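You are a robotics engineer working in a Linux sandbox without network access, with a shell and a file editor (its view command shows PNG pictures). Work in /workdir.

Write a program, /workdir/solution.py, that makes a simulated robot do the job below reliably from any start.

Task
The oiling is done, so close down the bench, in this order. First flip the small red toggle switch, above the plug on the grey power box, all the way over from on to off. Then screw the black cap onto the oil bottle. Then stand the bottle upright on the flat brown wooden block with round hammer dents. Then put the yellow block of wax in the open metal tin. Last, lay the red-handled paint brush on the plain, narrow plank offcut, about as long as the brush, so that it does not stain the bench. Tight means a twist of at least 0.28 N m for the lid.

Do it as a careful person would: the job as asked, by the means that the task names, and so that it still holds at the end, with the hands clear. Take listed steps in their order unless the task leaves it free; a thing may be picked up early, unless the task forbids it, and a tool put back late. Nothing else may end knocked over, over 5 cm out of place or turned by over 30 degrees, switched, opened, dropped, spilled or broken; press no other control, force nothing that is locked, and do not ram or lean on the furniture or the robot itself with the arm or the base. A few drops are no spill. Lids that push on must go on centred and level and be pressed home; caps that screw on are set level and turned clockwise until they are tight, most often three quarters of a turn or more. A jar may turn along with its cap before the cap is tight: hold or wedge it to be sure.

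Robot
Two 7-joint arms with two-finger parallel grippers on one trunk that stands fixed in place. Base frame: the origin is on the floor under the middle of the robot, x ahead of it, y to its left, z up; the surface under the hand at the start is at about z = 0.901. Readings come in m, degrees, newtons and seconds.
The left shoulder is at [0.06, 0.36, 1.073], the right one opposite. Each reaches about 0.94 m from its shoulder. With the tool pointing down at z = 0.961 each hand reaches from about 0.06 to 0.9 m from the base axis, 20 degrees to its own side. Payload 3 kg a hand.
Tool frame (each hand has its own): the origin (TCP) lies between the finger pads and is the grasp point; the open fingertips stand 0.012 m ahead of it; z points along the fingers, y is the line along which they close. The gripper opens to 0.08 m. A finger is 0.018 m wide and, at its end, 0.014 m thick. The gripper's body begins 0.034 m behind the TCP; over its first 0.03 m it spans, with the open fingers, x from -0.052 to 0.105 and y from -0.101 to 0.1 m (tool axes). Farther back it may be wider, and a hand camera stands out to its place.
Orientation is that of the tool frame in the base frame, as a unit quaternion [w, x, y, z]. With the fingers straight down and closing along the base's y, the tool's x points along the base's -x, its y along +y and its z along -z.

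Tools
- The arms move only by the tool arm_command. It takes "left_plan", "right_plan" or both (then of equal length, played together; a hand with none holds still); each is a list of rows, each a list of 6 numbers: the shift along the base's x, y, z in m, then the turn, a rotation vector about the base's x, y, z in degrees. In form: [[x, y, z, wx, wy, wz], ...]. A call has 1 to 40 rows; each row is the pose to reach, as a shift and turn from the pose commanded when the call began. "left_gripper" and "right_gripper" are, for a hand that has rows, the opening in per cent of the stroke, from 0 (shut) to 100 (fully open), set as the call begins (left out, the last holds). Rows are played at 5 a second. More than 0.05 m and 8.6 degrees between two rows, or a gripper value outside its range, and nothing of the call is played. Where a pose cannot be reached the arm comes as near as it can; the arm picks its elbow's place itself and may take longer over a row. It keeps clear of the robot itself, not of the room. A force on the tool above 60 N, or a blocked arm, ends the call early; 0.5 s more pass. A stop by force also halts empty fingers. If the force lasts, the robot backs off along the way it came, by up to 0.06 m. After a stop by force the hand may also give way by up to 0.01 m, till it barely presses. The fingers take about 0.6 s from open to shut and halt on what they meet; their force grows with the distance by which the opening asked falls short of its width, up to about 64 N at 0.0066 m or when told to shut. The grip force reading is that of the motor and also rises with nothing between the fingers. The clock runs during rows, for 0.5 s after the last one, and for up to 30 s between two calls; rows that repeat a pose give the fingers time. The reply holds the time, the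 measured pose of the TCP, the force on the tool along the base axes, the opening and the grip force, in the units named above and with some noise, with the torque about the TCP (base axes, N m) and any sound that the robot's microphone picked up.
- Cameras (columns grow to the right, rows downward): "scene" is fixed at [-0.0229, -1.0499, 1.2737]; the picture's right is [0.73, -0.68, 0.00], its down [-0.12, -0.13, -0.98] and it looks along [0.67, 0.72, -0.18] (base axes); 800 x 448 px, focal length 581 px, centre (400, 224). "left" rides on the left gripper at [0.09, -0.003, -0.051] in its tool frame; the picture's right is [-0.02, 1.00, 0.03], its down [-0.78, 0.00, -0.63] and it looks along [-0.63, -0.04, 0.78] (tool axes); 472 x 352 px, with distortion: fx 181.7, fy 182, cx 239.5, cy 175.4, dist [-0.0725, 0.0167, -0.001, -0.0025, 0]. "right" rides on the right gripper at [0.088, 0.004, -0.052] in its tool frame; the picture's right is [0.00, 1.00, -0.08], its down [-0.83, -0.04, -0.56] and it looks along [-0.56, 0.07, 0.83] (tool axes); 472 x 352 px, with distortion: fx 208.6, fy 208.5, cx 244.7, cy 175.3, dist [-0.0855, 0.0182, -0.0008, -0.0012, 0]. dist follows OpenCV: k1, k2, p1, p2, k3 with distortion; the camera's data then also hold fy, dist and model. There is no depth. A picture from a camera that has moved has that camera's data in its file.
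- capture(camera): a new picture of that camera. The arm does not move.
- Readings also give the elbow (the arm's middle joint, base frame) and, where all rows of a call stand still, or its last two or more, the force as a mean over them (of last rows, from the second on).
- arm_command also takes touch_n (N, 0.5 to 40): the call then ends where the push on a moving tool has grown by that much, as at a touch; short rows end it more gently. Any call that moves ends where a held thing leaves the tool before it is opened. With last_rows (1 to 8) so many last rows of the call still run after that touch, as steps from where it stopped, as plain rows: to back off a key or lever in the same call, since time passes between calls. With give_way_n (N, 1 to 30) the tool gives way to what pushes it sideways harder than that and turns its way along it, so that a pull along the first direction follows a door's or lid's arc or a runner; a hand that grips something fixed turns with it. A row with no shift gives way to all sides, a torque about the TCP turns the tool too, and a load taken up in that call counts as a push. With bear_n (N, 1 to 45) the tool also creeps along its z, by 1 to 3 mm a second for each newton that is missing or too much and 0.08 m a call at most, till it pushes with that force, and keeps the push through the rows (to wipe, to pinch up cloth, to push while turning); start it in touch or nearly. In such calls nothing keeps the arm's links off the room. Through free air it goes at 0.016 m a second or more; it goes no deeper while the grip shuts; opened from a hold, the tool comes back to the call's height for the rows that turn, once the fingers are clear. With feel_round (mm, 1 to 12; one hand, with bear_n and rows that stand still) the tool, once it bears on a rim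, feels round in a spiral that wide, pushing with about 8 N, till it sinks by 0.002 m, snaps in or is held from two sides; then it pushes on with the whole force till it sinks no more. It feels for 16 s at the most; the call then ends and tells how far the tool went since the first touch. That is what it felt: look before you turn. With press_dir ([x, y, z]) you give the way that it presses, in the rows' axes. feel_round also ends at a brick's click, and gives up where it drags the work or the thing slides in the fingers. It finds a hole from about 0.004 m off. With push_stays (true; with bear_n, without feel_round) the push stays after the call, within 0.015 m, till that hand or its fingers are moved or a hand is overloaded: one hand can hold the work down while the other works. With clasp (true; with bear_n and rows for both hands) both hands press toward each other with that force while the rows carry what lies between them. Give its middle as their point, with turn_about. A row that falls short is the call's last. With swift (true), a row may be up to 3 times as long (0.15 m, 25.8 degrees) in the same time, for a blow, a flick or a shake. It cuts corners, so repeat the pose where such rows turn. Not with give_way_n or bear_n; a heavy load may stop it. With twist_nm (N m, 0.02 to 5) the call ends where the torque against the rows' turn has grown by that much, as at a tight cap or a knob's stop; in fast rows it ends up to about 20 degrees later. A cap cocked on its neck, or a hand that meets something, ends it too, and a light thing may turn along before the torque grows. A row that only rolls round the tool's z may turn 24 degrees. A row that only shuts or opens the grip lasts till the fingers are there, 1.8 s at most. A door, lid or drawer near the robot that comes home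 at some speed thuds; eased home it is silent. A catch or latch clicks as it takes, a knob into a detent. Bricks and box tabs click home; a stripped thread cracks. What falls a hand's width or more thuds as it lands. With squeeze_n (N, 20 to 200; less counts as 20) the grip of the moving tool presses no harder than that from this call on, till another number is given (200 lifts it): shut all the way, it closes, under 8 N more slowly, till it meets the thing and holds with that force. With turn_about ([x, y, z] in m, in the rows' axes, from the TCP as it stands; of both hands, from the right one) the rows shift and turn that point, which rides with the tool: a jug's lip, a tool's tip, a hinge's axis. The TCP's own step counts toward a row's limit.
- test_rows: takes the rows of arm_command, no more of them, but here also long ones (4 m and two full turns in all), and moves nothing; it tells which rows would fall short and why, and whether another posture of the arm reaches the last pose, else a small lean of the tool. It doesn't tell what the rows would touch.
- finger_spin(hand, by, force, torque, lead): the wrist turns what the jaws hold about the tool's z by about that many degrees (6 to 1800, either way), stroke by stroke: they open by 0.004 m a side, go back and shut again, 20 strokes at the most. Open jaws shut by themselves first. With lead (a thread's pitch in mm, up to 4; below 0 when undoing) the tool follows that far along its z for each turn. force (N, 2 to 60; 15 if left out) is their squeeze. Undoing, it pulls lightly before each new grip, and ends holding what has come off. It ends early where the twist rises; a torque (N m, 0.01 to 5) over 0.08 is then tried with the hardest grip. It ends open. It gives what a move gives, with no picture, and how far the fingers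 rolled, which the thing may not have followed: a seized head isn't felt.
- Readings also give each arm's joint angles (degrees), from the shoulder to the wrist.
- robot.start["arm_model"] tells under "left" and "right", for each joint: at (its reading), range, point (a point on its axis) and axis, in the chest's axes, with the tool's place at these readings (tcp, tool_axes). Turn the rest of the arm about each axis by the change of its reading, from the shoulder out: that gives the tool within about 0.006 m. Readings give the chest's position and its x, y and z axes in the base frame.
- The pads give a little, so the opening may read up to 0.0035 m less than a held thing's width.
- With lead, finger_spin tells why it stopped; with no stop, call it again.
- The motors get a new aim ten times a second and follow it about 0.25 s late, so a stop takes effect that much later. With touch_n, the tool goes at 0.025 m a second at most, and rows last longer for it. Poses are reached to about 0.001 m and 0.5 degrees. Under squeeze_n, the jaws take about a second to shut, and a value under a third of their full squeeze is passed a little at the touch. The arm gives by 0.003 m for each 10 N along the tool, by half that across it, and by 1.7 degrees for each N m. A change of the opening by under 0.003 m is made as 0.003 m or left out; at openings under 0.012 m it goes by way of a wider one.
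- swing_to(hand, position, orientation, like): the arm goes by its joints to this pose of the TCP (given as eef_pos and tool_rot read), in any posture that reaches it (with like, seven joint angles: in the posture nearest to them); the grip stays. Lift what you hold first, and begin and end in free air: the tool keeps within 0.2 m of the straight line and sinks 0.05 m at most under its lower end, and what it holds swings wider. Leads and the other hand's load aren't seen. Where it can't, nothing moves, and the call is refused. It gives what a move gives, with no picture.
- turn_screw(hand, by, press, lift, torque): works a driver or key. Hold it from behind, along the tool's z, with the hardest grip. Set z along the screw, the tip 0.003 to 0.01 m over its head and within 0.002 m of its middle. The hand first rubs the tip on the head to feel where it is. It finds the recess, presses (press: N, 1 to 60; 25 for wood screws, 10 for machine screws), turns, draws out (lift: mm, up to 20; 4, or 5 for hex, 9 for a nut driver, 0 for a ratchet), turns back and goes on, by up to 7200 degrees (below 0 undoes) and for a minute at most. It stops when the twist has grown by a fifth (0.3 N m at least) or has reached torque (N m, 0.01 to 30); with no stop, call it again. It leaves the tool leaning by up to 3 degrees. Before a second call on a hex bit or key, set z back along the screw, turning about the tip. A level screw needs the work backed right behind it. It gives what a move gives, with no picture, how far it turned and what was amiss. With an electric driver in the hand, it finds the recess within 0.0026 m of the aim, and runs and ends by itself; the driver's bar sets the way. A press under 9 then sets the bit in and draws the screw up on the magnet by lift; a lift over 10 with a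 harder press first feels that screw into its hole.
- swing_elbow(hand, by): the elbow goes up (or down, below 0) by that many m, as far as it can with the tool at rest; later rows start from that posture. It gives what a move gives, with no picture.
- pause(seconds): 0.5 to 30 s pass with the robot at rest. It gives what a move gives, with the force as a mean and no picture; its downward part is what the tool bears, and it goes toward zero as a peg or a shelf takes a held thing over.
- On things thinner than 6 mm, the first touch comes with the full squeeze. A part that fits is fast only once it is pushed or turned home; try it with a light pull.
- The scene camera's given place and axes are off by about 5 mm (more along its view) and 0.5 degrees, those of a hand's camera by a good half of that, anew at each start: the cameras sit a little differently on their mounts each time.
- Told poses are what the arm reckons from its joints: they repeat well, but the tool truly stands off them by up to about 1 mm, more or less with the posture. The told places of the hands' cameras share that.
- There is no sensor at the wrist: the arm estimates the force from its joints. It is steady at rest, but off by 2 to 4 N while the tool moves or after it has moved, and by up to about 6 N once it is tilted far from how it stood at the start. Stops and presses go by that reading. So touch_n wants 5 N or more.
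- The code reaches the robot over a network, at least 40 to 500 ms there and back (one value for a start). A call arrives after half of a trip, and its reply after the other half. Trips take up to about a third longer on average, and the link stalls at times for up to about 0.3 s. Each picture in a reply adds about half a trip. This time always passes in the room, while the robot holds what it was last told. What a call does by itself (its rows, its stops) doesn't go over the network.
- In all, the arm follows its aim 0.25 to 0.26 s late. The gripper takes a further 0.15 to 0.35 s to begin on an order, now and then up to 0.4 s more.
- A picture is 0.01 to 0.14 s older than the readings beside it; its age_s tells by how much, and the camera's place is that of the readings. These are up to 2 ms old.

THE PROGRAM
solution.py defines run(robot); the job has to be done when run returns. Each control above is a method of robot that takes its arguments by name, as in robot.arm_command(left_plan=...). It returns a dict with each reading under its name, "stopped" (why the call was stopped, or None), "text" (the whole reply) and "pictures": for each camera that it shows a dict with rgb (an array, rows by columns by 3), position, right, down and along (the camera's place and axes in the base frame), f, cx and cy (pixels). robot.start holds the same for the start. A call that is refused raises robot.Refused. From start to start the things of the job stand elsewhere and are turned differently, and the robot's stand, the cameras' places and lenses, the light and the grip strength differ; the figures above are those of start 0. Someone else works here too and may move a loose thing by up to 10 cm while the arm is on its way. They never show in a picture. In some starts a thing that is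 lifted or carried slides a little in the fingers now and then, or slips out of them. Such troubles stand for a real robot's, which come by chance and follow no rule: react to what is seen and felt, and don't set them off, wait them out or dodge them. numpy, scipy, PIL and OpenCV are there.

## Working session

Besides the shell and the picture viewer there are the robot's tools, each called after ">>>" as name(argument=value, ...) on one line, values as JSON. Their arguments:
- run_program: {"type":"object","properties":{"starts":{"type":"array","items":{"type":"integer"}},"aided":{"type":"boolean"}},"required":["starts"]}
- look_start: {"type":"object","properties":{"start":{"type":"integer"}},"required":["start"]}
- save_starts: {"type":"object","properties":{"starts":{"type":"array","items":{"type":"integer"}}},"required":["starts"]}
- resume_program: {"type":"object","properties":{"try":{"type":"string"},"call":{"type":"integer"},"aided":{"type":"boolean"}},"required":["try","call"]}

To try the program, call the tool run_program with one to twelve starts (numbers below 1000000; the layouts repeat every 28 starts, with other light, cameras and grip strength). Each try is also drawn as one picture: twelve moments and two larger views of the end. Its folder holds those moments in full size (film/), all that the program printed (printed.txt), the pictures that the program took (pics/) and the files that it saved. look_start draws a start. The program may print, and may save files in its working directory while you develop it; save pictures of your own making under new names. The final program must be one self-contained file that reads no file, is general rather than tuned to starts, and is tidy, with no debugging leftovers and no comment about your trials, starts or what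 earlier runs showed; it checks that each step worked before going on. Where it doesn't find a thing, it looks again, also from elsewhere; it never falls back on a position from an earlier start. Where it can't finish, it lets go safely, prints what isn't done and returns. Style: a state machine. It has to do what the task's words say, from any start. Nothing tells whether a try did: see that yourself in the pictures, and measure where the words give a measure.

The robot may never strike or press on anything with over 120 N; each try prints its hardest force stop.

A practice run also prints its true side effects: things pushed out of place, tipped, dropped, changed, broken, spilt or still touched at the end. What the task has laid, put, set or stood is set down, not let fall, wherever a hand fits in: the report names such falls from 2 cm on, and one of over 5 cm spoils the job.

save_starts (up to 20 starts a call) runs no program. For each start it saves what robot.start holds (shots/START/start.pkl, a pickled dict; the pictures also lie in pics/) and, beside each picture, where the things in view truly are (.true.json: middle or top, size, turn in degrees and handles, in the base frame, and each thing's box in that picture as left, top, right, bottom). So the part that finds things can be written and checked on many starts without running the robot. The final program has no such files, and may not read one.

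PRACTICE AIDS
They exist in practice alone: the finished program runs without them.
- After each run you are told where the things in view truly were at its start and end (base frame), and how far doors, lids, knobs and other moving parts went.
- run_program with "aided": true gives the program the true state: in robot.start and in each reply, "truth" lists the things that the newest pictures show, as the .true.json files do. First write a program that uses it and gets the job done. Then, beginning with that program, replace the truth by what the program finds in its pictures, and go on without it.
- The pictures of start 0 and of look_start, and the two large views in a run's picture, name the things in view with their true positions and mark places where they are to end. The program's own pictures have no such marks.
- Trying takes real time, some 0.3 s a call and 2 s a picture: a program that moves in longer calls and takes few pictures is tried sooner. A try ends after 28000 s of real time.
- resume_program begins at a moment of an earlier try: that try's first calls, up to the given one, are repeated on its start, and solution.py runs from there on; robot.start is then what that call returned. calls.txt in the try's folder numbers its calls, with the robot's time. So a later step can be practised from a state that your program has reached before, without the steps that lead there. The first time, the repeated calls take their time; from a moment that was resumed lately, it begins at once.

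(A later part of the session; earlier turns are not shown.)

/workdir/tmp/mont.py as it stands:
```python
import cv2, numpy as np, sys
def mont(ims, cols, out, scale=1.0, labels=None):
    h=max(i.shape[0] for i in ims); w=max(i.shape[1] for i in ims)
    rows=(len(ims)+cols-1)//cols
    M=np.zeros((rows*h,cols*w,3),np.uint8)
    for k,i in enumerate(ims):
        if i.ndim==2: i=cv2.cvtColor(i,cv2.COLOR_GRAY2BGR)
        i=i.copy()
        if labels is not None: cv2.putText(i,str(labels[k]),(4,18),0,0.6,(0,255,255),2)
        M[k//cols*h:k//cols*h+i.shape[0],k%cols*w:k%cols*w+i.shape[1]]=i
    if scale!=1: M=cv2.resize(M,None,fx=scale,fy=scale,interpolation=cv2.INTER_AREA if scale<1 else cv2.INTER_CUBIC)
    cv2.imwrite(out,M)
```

View /workdir/tmp/m0.png

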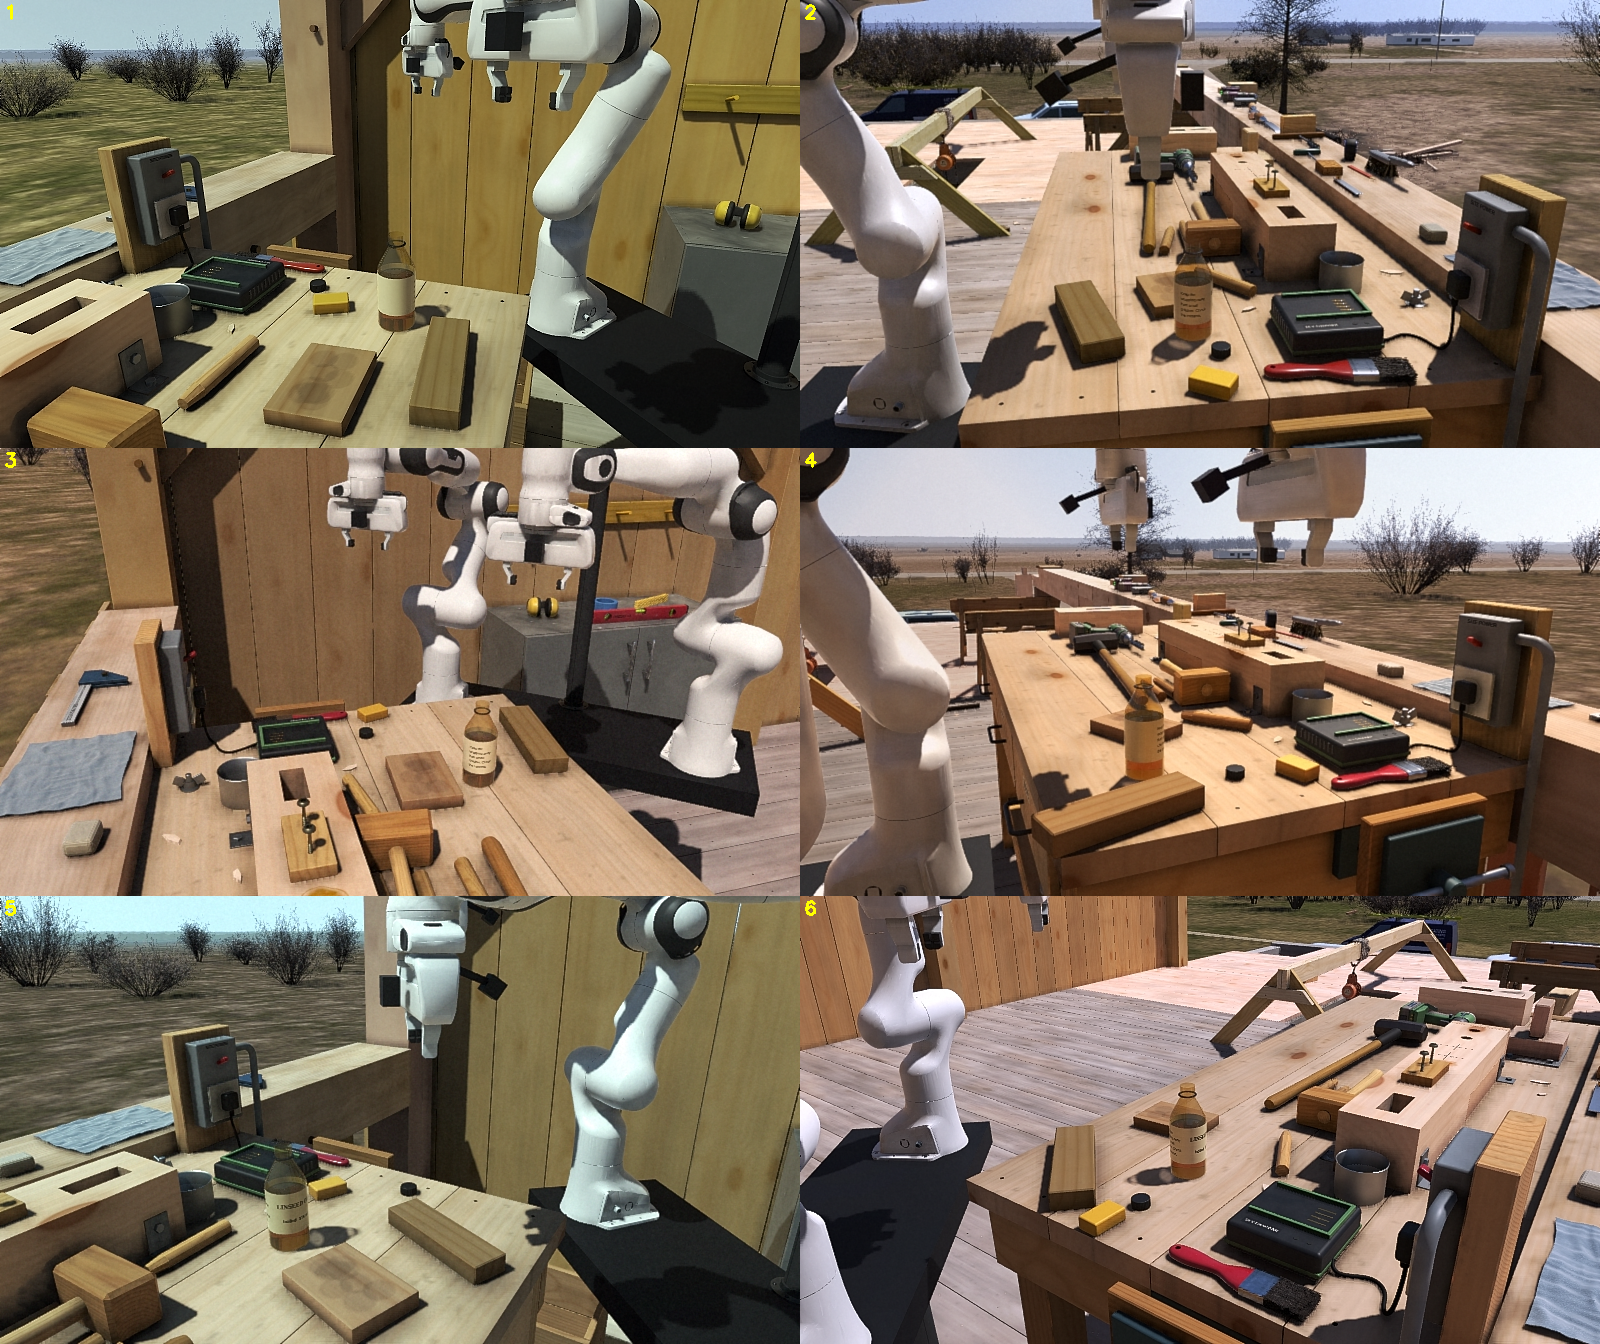

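View /workdir/tmp/m3.png

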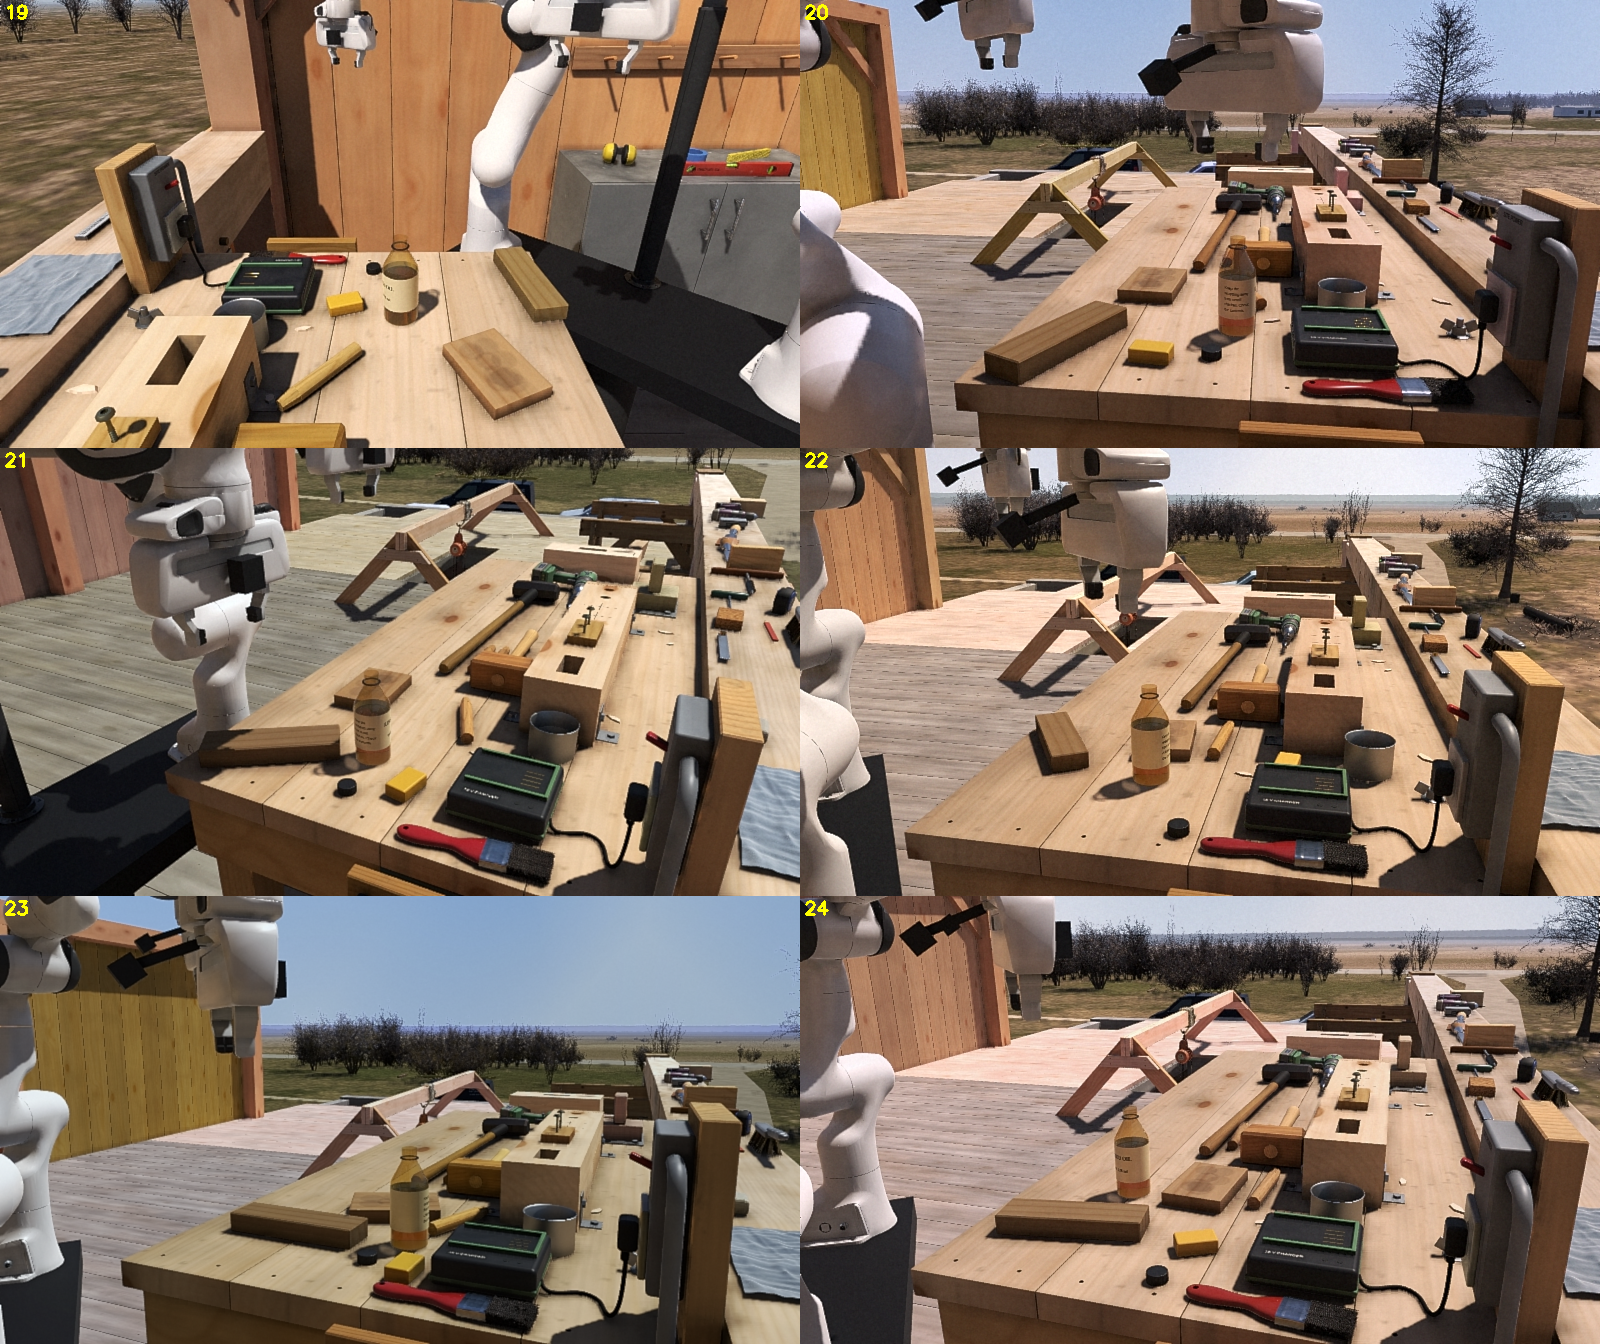

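```bash
cd /workdir && python3 - <<'E'
import json,pickle,numpy as np
np.set_printoptions(precision=3,suppress=True)
S={}
for s in range(0,40):
    d=pickle.load(open(f'shots/{s}/start.pkl','rb'))
    T={}
    for c in ['scene','left','right']:
        for t in json.load(open(f'shots/{s}/pics/000_{c}.true.json'))['things']: T[t['name']]=t
    p=d['pictures']['scene']
    if s<30: print(s,p['position'],p['along'],p['f'],np.array(d['left_eef_pos']),np.array(d['right_eef_pos']),d['pictures']['left']['f'],d['pictures']['right']['f'], T['lid']['centre'] if 'lid' in T else '')
    for n,t in T.items():
        if 'size' in t: S.setdefault(n,[]).append(t['size']+[t['foot_top_z'][0],t['tilt']])
    if s in (4,25,27): print({n:t for n,t in T.items() if n in('lid','oak peg','battery charger','battery charger plug','vice jaw','wooden mallet')})
for n,v in S.items():
    v=np.array(v); print(n,len(v),v.min(0),v.max(0))
E
```

```text
0 [-0.023 -1.05   1.274] [ 0.671  0.719 -0.181] 580.7 [ 0.409 -0.035  1.313] [ 0.299 -0.439  1.324] 181.7 208.6 
1 [0.861 0.389 1.351] [-0.432 -0.838 -0.334] 488.7 [ 0.483 -0.039  1.307] [ 0.193 -0.758  1.256] 190.0 226.4 
2 [ 0.496 -0.636  1.4  ] [ 0.057  0.949 -0.312] 615.4 [0.422 0.491 1.295] [ 0.485 -0.027  1.273] 227.6 192.6 
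3 [1.665 0.232 1.557] [-0.845 -0.389 -0.367] 615.4 [ 0.485 -0.014  1.276] [ 0.319 -0.465  1.285] 202.5 225.5 
4 [ 0.163 -0.556  1.276] [ 0.361  0.906 -0.218] 575.1 [0.424 0.475 1.27 ] [ 0.485 -0.004  1.266] 227.3 192.8 [0.545, 0.242, 0.907]
{'oak peg': {'name': 'oak peg', 'centre': [0.621, 0.502, 0.911], 'size': [0.156, 0.024, 0.024], 'yaw': -47.0, 'tilt': 0, 'foot_top_z': [0.899, 0.923], 'box': [384, 159, 447, 199]}, 'lid': {'name': 'lid', 'centre': [0.545, 0.242, 0.907], 'size': [0.032, 0.032, 0.016], 'yaw': -54.0, 'tilt': 0, 'foot_top_z': [0.899, 0.915], 'box': [326, 140, 342, 155]}}
5 [0.694 0.708 1.373] [-0.154 -0.933 -0.326] 542.1 [0.559 0.029 1.241] [ 0.426 -0.407  1.338] 228.0 192.1 [0.532, -0.21, 0.907]
6 [ 0.523 -1.117  1.432] [ 0.128  0.906 -0.403] 608.7 [ 0.411 -0.     1.319] [ 0.329 -0.416  1.338] 233.7 214.4 
7 [-0.014 -0.841  1.404] [ 0.626  0.713 -0.317] 580.8 [0.483 0.043 1.317] [ 0.385 -0.444  1.351] 180.5 249.8 
8 [ 0.152 -1.082  1.421] [ 0.481  0.806 -0.344] 615.4 [ 0.409 -0.032  1.341] [ 0.378 -0.56   1.251] 184.9 234.0 [0.502, -0.331, 0.911]
9 [1.475 0.507 1.58 ] [-0.678 -0.636 -0.369] 615.4 [ 0.408 -0.044  1.342] [ 0.359 -0.482  1.247] 217.5 205.6 [0.529, -0.419, 0.903]
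10 [ 0.007 -0.892  1.355] [ 0.679  0.681 -0.272] 615.4 [ 0.485 -0.021  1.305] [ 0.452 -0.484  1.312] 196.0 202.3 
11 [1.076 0.411 1.506] [-0.568 -0.692 -0.446] 549.8 [ 0.404 -0.076  1.244] [ 0.349 -0.468  1.287] 217.3 188.8 [0.523, -0.334, 0.91]
12 [ 0.259 -1.087  1.377] [ 0.418  0.851 -0.317] 606.3 [ 0.33  -0.065  1.336] [ 0.435 -0.484  1.274] 216.2 210.4 [0.541, -0.282, 0.901]
13 [1.189 0.375 1.478] [-0.678 -0.611 -0.409] 556.5 [ 0.41  -0.019  1.32 ] [ 0.335 -0.471  1.329] 210.2 197.5 
14 [ 0.371 -0.985  1.494] [ 0.293  0.836 -0.464] 615.4 [0.483 0.039 1.327] [ 0.493 -0.429  1.342] 196.0 190.4 
15 [0.27  0.805 1.278] [ 0.334 -0.916 -0.223] 603.3 [0.53  0.155 1.259] [ 0.603 -0.34   1.315] 198.8 179.3 [0.555, -0.154, 0.91]
16 [ 0.095 -1.179  1.3  ] [ 0.488  0.854 -0.178] 615.4 [ 0.41  -0.022  1.335] [ 0.233 -0.743  1.28 ] 223.8 230.5 
17 [ 1.383 -0.14   1.47 ] [-0.864 -0.261 -0.43 ] 584.6 [ 0.484 -0.038  1.285] [ 0.311 -0.486  1.301] 198.9 264.8 
18 [-0.121 -0.926  1.496] [ 0.662  0.629 -0.407] 601.8 [ 0.41  -0.016  1.341] [ 0.365 -0.497  1.249] 225.0 186.7 [0.422, -0.393, 0.902]
19 [1.075 0.27  1.448] [-0.655 -0.614 -0.442] 472.4 [ 0.334 -0.034  1.355] [ 0.193 -0.758  1.284] 194.3 183.0 
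20 [-0.016 -0.931  1.311] [ 0.621  0.753 -0.217] 585.6 [ 0.334 -0.035  1.358] [ 0.4   -0.489  1.259] 213.1 208.4 [0.541, -0.294, 0.916]
21 [ 0.977 -0.424  1.468] [-0.454  0.792 -0.408] 567.0 [0.423 0.382 1.357] [0.485 0.021 1.251] 220.2 192.4 [0.513, 0.2, 0.917]
22 [ 0.171 -1.14   1.364] [ 0.46   0.842 -0.281] 615.4 [ 0.409 -0.029  1.33 ] [ 0.393 -0.546  1.27 ] 211.7 205.8 [0.527, -0.433, 0.905]
23 [ 0.233 -1.117  1.265] [ 0.45   0.879 -0.157] 585.7 [ 0.408 -0.044  1.335] [ 0.355 -0.514  1.251] 212.0 226.3 
24 [ 0.283 -1.102  1.366] [ 0.372  0.881 -0.293] 605.7 [ 0.405 -0.065  1.32 ] [ 0.367 -0.43   1.301] 182.1 198.1 [0.52, -0.377, 0.908]
25 [ 0.462 -0.961  1.327] [ 0.119  0.968 -0.22 ] 615.4 [0.458 0.162 1.26 ] [ 0.504 -0.346  1.325] 226.6 198.7 
{'oak peg': {'name': 'oak peg', 'centre': [0.582, 0.422, 0.921], 'size': [0.159, 0.024, 0.024], 'yaw': -98.0, 'tilt': 0, 'foot_top_z': [0.909, 0.934], 'box': [463, 114, 484, 127]}, 'wooden mallet': {'name': 'wooden mallet', 'centre': [0.675, 0.443, 0.944], 'size': [0.308, 0.13, 0.07], 'yaw': 89.0, 'tilt': 0, 'foot_top_z': [0.909, 0.979], 'box': [422, 131, 484, 178]}}
26 [0.791 0.568 1.508] [-0.295 -0.848 -0.441] 528.3 [ 0.485 -0.025  1.305] [ 0.411 -0.48   1.251] 207.5 203.7 [0.552, -0.361, 0.907]
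27 [-0.02  -0.834  1.524] [ 0.603  0.651 -0.462] 554.7 [0.485 0.014 1.27 ] [ 0.465 -0.482  1.275] 180.6 233.2 [0.537, -0.281, 0.915]
{'lid': {'name': 'lid', 'centre': [0.537, -0.281, 0.915], 'size': [0.032, 0.032, 0.016], 'yaw': -78.0, 'tilt': 0, 'foot_top_z': [0.907, 0.923], 'box': [335, 98, 356, 118]}, 'battery charger plug': {'name': 'battery charger plug', 'centre': [0.789, -0.586, 1.022], 'size': [0.036, 0.04, 0.043], 'yaw': -135.0, 'tilt': 90, 'foot_top_z': [1.002, 1.042], 'box': [189, 239, 210, 267]}, 'battery charger': {'name': 'battery charger', 'centre': [0.71, -0.392, 0.934], 'size': [0.15, 0.15, 0.054], 'yaw': -45.0, 'tilt': 0, 'foot_top_z': [0.907, 0.961], 'box': [236, 145, 333, 231]}, 'vice jaw': {'name': 'vice jaw', 'centre': [0.517, -0.527, 0.84], 'moves': 'slides', 'axis': [0.71, 0.7, 0.0], 'now': -0.0, 'shut_open': [-0.07, 0.049], 'box': [174, 46, 258, 150]}}
28 [ 0.125 -1.131  1.364] [ 0.521  0.801 -0.295] 590.3 [ 0.333 -0.04   1.352] [ 0.391 -0.546  1.307] 222.7 236.2 [0.489, -0.469, 0.909]
29 [0.97  0.349 1.313] [-0.54  -0.791 -0.285] 483.3 [ 0.411 -0.001  1.352] [ 0.193 -0.759  1.257] 205.2 244.7 
linseed oil bottle 40 [0.064 0.064 0.168 0.892 0.   ] [0.064 0.064 0.168 0.91  0.   ]
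striking block 40 [0.102 0.149 0.023 0.892 0.   ] [0.119 0.173 0.027 0.91  0.   ]
beeswax block 40 [0.065 0.04  0.024 0.892 0.   ] [0.065 0.04  0.024 0.91  0.   ]
open tin 40 [0.087 0.085 0.062 0.892 0.   ] [0.087 0.085 0.062 0.91  0.   ]
paint brush 40 [0.22  0.051 0.017 0.892 0.   ] [0.22  0.051 0.017 0.91  0.   ]
wood offcut 40 [0.217 0.063 0.031 0.892 0.   ] [0.254 0.073 0.037 0.91  0.   ]
oak peg 5 [0.154 0.024 0.024 0.895 0.   ] [0.159 0.024 0.024 0.909 0.   ]
lid 20 [0.032 0.032 0.016 0.893 0.   ] [0.032 0.032 0.016 0.91  0.   ]
battery charger plug 3 [ 0.036  0.04   0.043  0.997 90.   ] [ 0.036  0.04   0.043  1.005 90.   ]
wooden mallet 1 [0.308 0.13  0.07  0.909 0.   ] [0.308 0.13  0.07  0.909 0.   ]
wood chip 2 [0.035 0.013 0.004 0.895 0.   ] [0.035 0.014 0.004 0.909 0.   ]
battery charger 3 [0.15  0.15  0.054 0.895 0.   ] [0.15  0.15  0.054 0.91  0.   ]
```

View /workdir/tmp/m2.png

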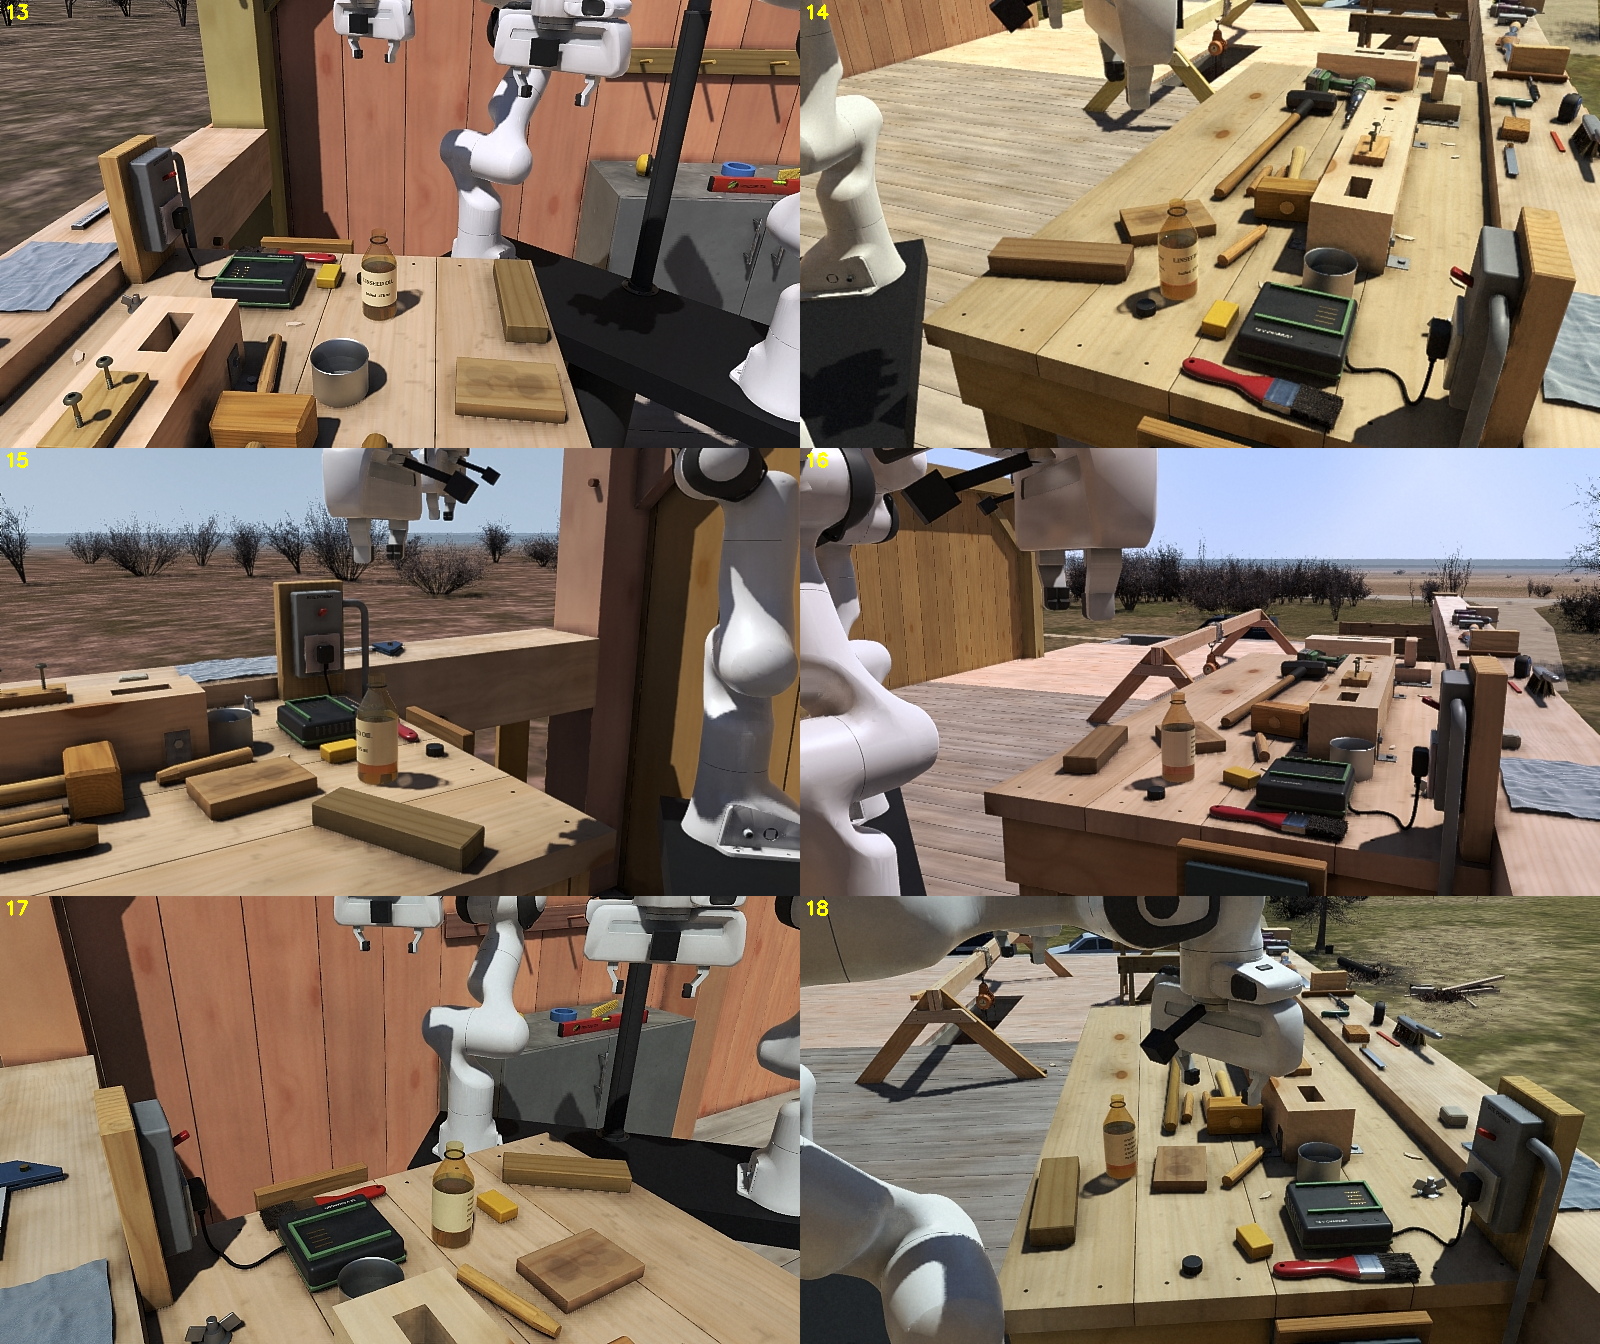

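```bash
cd /workdir && python3 -c "
import sys; sys.path.insert(0,'tmp')
from mont import *
r=[1,2,5,13,25,27]
mont([cv2.imread(f'shots/{s}/pics/000_{c}.png') for s in r for c in ('left','right')],4,'tmp/h.png',labels=[f'{s}{c}' for s in r for c in 'LR'])
"; python3 -c "import torch" ; python3 -c "import sklearn"; python3 -c "import numba"; python3 -c "import matplotlib"; which gcc g++ cc clang; python3 --version; lscpu | egrep 'Model name|Flags' | cut -c1-900
```

```text
Python 3.13.15Traceback (most recent call last):
  File "<string>", line 1, in <module>
    import torch
ModuleNotFoundError: No module named 'torch'
Traceback (most recent call last):
  File "<string>", line 1, in <module>
    import sklearn
ModuleNotFoundError: No module named 'sklearn'
Traceback (most recent call last):
  File "<string>", line 1, in <module>
    import numba
ModuleNotFoundError: No module named 'numba'
Traceback (most recent call last):
  File "<string>", line 1, in <module>
    import matplotlib
ModuleNotFoundError: No module named 'matplotlib'
which: no gcc in (/usr/local/sbin:/usr/local/bin:/usr/sbin:/usr/bin:/sbin:/bin)
which: no g++ in (/usr/local/sbin:/usr/local/bin:/usr/sbin:/usr/bin:/sbin:/bin)
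which: no cc in (/usr/local/sbin:/usr/local/bin:/usr/sbin:/usr/bin:/sbin:/bin)
which: no clang in (/usr/local/sbin:/usr/local/bin:/usr/sbin:/usr/bin:/sbin:/bin)
bash: lscpu: command not found
```

View /workdir/tmp/h.png

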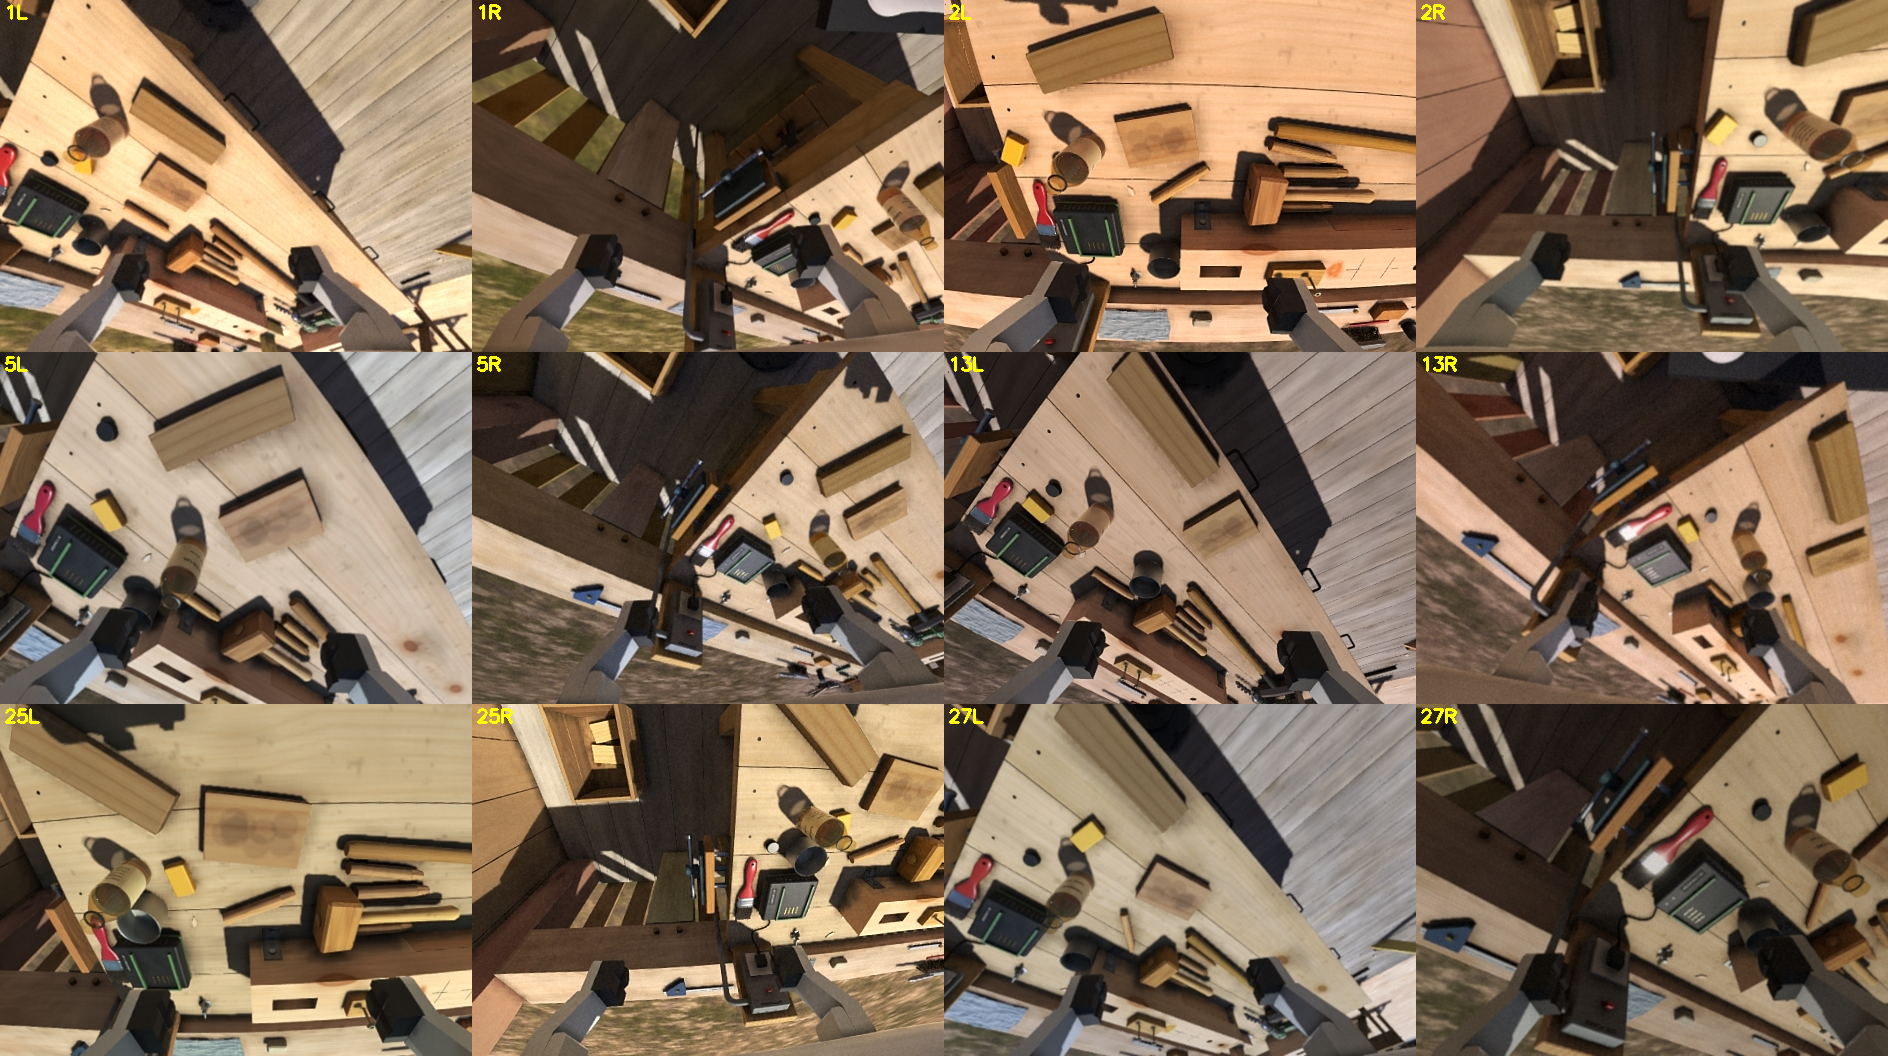

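>>> run_program(starts=[0], aided=true)

```text
start 0: the program ran to its end; ended at 8 s after 9 calls; force stops 0; side effects: none; picture: runs/003_start0/film.png
truly, at the start (base frame, m): power switch middle [0.709, -0.741, 1.108], turned to 24.9 degrees (shut -25.0, open 25.0); linseed oil bottle middle [0.524, -0.356, 0.985], turned 154.0 degrees; striking block middle [0.67, -0.251, 0.915], turned -46.0 degrees; beeswax block middle [0.491, -0.276, 0.913], turned -36.0 degrees; open tin middle [0.838, -0.492, 0.932], turned 87.0 degrees; paint brush middle [0.534, -0.603, 0.91], turned -50.0 degrees; wood offcut middle [0.556, -0.081, 0.919], turned -86.0 degrees
truly, at the end (base frame, m): power switch middle [0.709, -0.741, 1.108], turned to 24.9 degrees (shut -25.0, open 25.0); linseed oil bottle middle [0.524, -0.356, 0.985], turned 154.0 degrees; striking block middle [0.67, -0.251, 0.915], turned -46.0 degrees; beeswax block middle [0.491, -0.276, 0.913], turned -36.0 degrees; open tin middle [0.838, -0.492, 0.932], turned 87.0 degrees; paint brush middle [0.534, -0.603, 0.91], turned -50.0 degrees; wood offcut middle [0.556, -0.081, 0.919], turned -86.0 degrees; lid middle [0.489, -0.469, 0.909], turned -103.0 degrees; battery charger middle [0.645, -0.541, 0.928], turned -50.0 degrees; wood chip middle [0.673, -0.395, 0.903], turned 55.0 degrees; battery charger plug middle [0.708, -0.74, 1.016], turned -140.0 degrees
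truly, parts that move: power switch turns from -25 (shut) to 25 (open) degrees: 24.9 at the start, 24.9 to 24.9 on the way, 24.9 at the end
'left_ft_force': [1.6, 0.4, 0.7], 'left_mean force': [1.52, 0.27, 0.73], 'left_moment': [-0.2, 0.14, 0.16], 'left_opening': 0.0801, 'left_gripper_force': 0.1, 'left_joint angles': [40.9, -2.6, 7.4, 85.8, 0.3, 96.9, 48.4], 'left_elbow': [0.1039, 0.308, 1.3921], 'right_eef_pos': [0.4999, -0.4503, 1.2503], 'right_tool_rot': [0.0, 1.0, 0.0, -0.001], 'right_ft_force': [-0.7, -1.0, 0.7], 'right_mean force': [-0.72, -0.99, 0.68], 'right_moment': [0.06, -0.1, -0.06], 'right_opening': 0.0801, 'right_gripper_force': 0.0, 'right_joint angles': [42.5, -28.1, -41.4, 112.1, -18.1, 89.8, -175.3], 'right_elbow': [0.0271, -0.4638, 1.381], 'chest position': [-0.0001, 0.0001, 1.0729], 'chest axes': [[1.0, 0.0, 0.0], [0.0, 1.0, 0.0], [0.0, 0.0, 1.0]], 'truth': [{'name': 'power switch', 'centre': [0.709, -0.741, 1.108], 'handles': [[0.703, -0.734, 1.112]], 'moves': 'turns', 'axis': [0.77, 0.64, 0.0], 'pivot': [0.718, -0.751, 1.101], 'now': 24.9, 'shut_open': [-25.0, 25.0]}, {'name': 'linseed oil bottle', 'centre': [0.524, -0.356, 0.985], 'size': [0.064, 0.064, 0.168], 'yaw': 154.0, 'tilt': 0, 'foot_top_z': [0.901, 1.069]}, {'name': 'striking block', 'centre': [0.67, -0.251, 0.915], 'size': [0.119, 0.173, 0.027], 'yaw': -46.0, 'tilt': 0, 'foot_top_z': [0.901, 0.928]}, {'name': 'beeswax block', 'centre': [0.491, -0.276, 0.913], 'size': [0.065, 0.04, 0.024], 'yaw': -36.0, 'tilt': 0, 'foot_top_z': [0.901, 0.925]}, {'name': 'open tin', 'centre': [0.838, -0.492, 0.932], 'size': [0.087, 0.085, 0.062], 'yaw': 87.0, 'tilt': 0, 'foot_top_z': [0.901, 0.963]}, {'name': 'paint brush', 'centre': [0.534, -0.603, 0.91], 'size': [0.22, 0.051, 0.017], 'yaw': -50.0, 'tilt':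 0, 'foot_top_z': [0.901, 0.918], 'handles': [[0.492, -0.554, 0.909]]}, {'name': 'wood offcut', 'centre': [0.556, -0.081, 0.919], 'size': [0.248, 0.072, 0.036], 'yaw': -86.0, 'tilt': 0, 'foot_top_z': [0.901, 0.937]}, {'name': 'lid', 'centre': [0.489, -0.469, 0.909], 'size': [0.032, 0.032, 0.016], 'yaw': -103.0, 'tilt': 0, 'foot_top_z': [0.901, 0.917]}, {'name': 'battery charger', 'centre': [0.645, -0.541, 0.928], 'size': [0.15, 0.15, 0.054], 'yaw': -50.0, 'tilt': 0, 'foot_top_z': [0.901, 0.955]}, {'name': 'wood chip', 'centre': [0.673, -0.395, 0.903], 'size': [0.033, 0.013, 0.004], 'yaw': 55.0, 'tilt': 0, 'foot_top_z': [0.901, 0.905]}, {'name': 'battery charger plug', 'centre': [0.708, -0.74, 1.016], 'size': [0.036, 0.04, 0.043], 'yaw': -140.0, 'tilt': 90, 'foot_top_z': [0.996, 1.036]}], 'pictures': {}}
mm 0.05928468704223633
```

```bash
cd /workdir && ls -R runs/003_start0 | head -60; cat runs/003_start0/calls.txt | cut -c1-300; cut -c1-900 runs/003_start0/printed.txt | grep -v '^left_\|^chest' | head -70
```

```text
runs/003_start0:
calls.txt
film
film.png
pics
printed.txt
solution.py

runs/003_start0/film:
00_0s.png
01_0s.png
02_6s.png
03_6s.png
04_6s.png
05_6s.png
06_7s.png
07_7s.png
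08_7s.png
09_7s.png
10_8s.png
11_8s.png

runs/003_start0/pics:
000_left.json
000_left.png
000_right.json
000_right.png
000_scene.json
000_scene.png
002_right.json
002_right.png
008_right.json
008_right.png
009_scene.json
009_scene.png
1 1.4 s arm_command
2 1.5 s capture
3 1.6 s test_rows
4 1.7 s test_rows
5 1.8 s test_rows
6 6.5 s swing_to
7 6.6 s capture
8 6.7 s capture
9 8.3 s pause
/workdir/runs/003_start0 ['Refused', 'start']
[{'name': 'power switch', 'centre': [0.709, -0.741, 1.108], 'handles': [[0.703, -0.734, 1.112]], 'moves': 'turns', 'axis': [0.77, 0.64, 0.0], 'pivot': [0.718, -0.751, 1.101], 'now': 24.9, 'shut_open': [-25.0, 25.0]}, {'name': 'linseed oil bottle', 'centre': [0.524, -0.356, 0.985], 'size': [0.064, 0.064, 0.168], 'yaw': 154.0, 'tilt': 0, 'foot_top_z': [0.901, 1.069]}, {'name': 'striking block', 'centre': [0.67, -0.251, 0.915], 'size': [0.119, 0.173, 0.027], 'yaw': -46.0, 'tilt': 0, 'foot_top_z': [0.901, 0.928]}, {'name': 'beeswax block', 'centre': [0.491, -0.276, 0.913], 'size': [0.065, 0.04, 0.024], 'yaw': -36.0, 'tilt': 0, 'foot_top_z': [0.901, 0.925]}, {'name': 'open tin', 'centre': [0.838, -0.492, 0.932], 'size': [0.087, 0.085, 0.062], 'yaw': 87.0, 'tilt': 0, 'foot_top_z': [0.901, 0.963]}, {'name': 'paint brush', 'centre': [0.534, -0.603, 0.91], 'size': [0.22, 0.051, 0.017], 'yaw': -50
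1.1525394916534424 t: 1.4
right_eef_pos: [0.3792, -0.4384, 1.3239]
right_tool_rot: [-0.001, 0.001, 1.0, 0.0]
right_ft_force: [-0.5, -0.1, -0.5]
right_moment: [-0.06, -0.09, 0.0]
right_opening: 0.0801
right_gripper_force: 0.2
right_joint angles: [-2.8, -36.6, -6.6, 115.2, -4.0, 101.3, -8.8]
right_elbow: [-0.0629, -0.3629, 1.3759]
right joints allow a turn about the tool's z of: [230.0, -330.0]
0.5192124843597412 taken ['stopped', 'text', 'taken', 'truth', 'pictures'] ['right']
[{'name': 'power switch', 'centre': [0.709, -0.741, 1.108], 'handles': [[0.703, -0.734, 1.112]], 'moves': 'turns', 'axis': [0.77, 0.64, 0.0], 'pivot': [0.718, -0.751, 1.101], 'now': 24.9, 'shut_open': [-25.0, 25.0]}, {'name': 'linseed oil bottle', 'centre': [0.524, -0.356, 0.985], 'size': [0.064, 0.064, 0.168], 'yaw': 154.0, 'tilt': 0, 'foot_top_z': [0.901, 1.069]}, {'name': 'striking block', 'centre': [0.67, -0.251, 0.915], 'size': [0.119, 0.173, 0.027], 'yaw': -46.0, 'tilt': 0, 'foot_top_z': [0.901, 0.928]}, {'name': 'beeswax block', 'centre': [0.491, -0.276, 0.913], 'size': [0.065, 0.04, 0.024], 'yaw': -36.0, 'tilt': 0, 'foot_top_z': [0.901, 0.925]}, {'name': 'open tin', 'centre': [0.838, -0.492, 0.932], 'size': [0.087, 0.085, 0.062], 'yaw': 87.0, 'tilt': 0, 'foot_top_z': [0.901, 0.963]}, {'name': 'paint brush', 'centre': [0.534, -0.603, 0.91], 'size': [0.22, 0.051, 0.017], 'yaw': -50
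0.46552062034606934 {'stopped': None, 'text': 'right hand would fall short: row 2, 3 (row 2: the arm is stretched; short by 0.083 m and 0.0 degrees; another posture of the arm reaches the last pose)', 'right hand would fall short': 'row 2, 3 (row 2: the arm is stretched; short by 0.083 m and 0.0 degrees; another posture of the arm reaches the last pose)', 'truth': [{'name': 'power switch', 'centre': [0.709, -0.741, 1.108], 'handles': [[0.703, -0.734, 1.112]], 'moves': 'turns', 'axis': [0.77, 0.64, 0.0], 'pivot': [0.718, -0.751, 1.101], 'now': 24.9, 'shut_open': [-25.0, 25.0]}, {'name': 'linseed oil bottle', 'centre': [0.524, -0.356, 0.985], 'size': [0.064, 0.064, 0.168], 'yaw': 154.0, 'tilt': 0, 'foot_top_z': [0.901, 1.069]}, {'name': 'striking block', 'centre': [0.67, -0.251, 0.915], 'size': [0.119, 0.173, 0.027], 'yaw': -46.0, 'tilt': 0, 'foot_top_z': [0.901, 0.928]}, {'name': 'beeswax
0.11834406852722168 {'stopped': None, 'text': 'every row is in reach', 'every row is in reach': '', 'truth': [{'name': 'power switch', 'centre': [0.709, -0.741, 1.108], 'handles': [[0.703, -0.734, 1.112]], 'moves': 'turns', 'axis': [0.77, 0.64, 0.0], 'pivot': [0.718, -0.751, 1.101], 'now': 24.9, 'shut_open': [-25.0, 25.0]}, {'name': 'linseed oil bottle', 'centre': [0.524, -0.356, 0.985], 'size': [0.064, 0.064, 0.168], 'yaw': 154.0, 'tilt': 0, 'foot_top_z': [0.901, 1.069]}, {'name': 'striking block', 'centre': [0.67, -0.251, 0.915], 'size': [0.119, 0.173, 0.027], 'yaw': -46.0, 'tilt': 0, 'foot_top_z': [0.901, 0.928]}, {'name': 'beeswax block', 'centre': [0.491, -0.276, 0.913], 'size': [0.065, 0.04, 0.024], 'yaw': -36.0, 'tilt': 0, 'foot_top_z': [0.901, 0.925]}, {'name': 'open tin', 'centre': [0.838, -0.492, 0.932], 'size': [0.087, 0.085, 0.062], 'yaw': 87.0, 'tilt': 0, 'foot_top_z': [0.90
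0.2567868232727051 {'stopped': None, 'text': 'every row is in reach', 'every row is in reach': '', 'truth': [{'name': 'power switch', 'centre': [0.709, -0.741, 1.108], 'handles': [[0.703, -0.734, 1.112]], 'moves': 'turns', 'axis': [0.77, 0.64, 0.0], 'pivot': [0.718, -0.751, 1.101], 'now': 24.9, 'shut_open': [-25.0, 25.0]}, {'name': 'linseed oil bottle', 'centre': [0.524, -0.356, 0.985], 'size': [0.064, 0.064, 0.168], 'yaw': 154.0, 'tilt': 0, 'foot_top_z': [0.901, 1.069]}, {'name': 'striking block', 'centre': [0.67, -0.251, 0.915], 'size': [0.119, 0.173, 0.027], 'yaw': -46.0, 'tilt': 0, 'foot_top_z': [0.901, 0.928]}, {'name': 'beeswax block', 'centre': [0.491, -0.276, 0.913], 'size': [0.065, 0.04, 0.024], 'yaw': -36.0, 'tilt': 0, 'foot_top_z': [0.901, 0.925]}, {'name': 'open tin', 'centre': [0.838, -0.492, 0.932], 'size': [0.087, 0.085, 0.062], 'yaw': 87.0, 'tilt': 0, 'foot_top_z': [0.901
3.619968891143799 t: 6.5
right_eef_pos: [0.4999, -0.4504, 1.2503]
right_tool_rot: [0.0, 1.0, 0.001, -0.001]
right_ft_force: [-0.7, -1.0, 0.7]
right_moment: [0.06, -0.09, -0.06]
right_opening: 0.0801
right_gripper_force: 0.0
right_joint angles: [42.5, -28.1, -41.4, 112.1, -18.1, 89.9, -175.4]
right_elbow: [0.0281, -0.464, 1.381]
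1.2829995155334473 {'stopped': None, 'text': 't: 8.3\nleft_eef_pos: [0.4088, -0.0351, 1.3127]\nleft_tool_rot: [-0.001, -0.001, 1.0, 0.001]\nleft_ft_force: [1.6, 0.4, 0.7]\nleft_mean force: [1.52, 0.27, 0.73]\nleft_moment: [-0.2, 0.14, 0.16]\nleft_opening: 0.0801\nleft_gripper_force: 0.1\nleft_joint angles: [40.9, -2.6, 7.4, 85.8, 0.3, 96.9, 48.4]\nleft_elbow: [0.1039, 0.308, 1.3921]\nright_eef_pos: [0.4999, -0.4503, 1.2503]\nright_tool_rot: [0.0, 1.0, 0.0, -0.001]\nright_ft_force: [-0.7, -1.0, 0.7]\nright_mean force: [-0.72, -0.99, 0.68]\nright_moment: [0.06, -0.1, -0.06]\nright_opening: 0.0801\nright_gripper_force: 0.0\nright_joint angles: [42.5, -28.1, -41.4, 112.1, -18.1, 89.8, -175.3]\nright_elbow: [0.0271, -0.4638, 1.381]\nchest position: [-0.0001, 0.0001, 1.0729]\nchest axes: [[1.0, 0.0, 0.0], [0.0, 1.0, 0.0], [0.0, 0.0, 1.0]]', 't': 8.3, 'left_eef_pos': [0.4088, -0.0351, 1.3127], 
mm 0.05928468704223633
```

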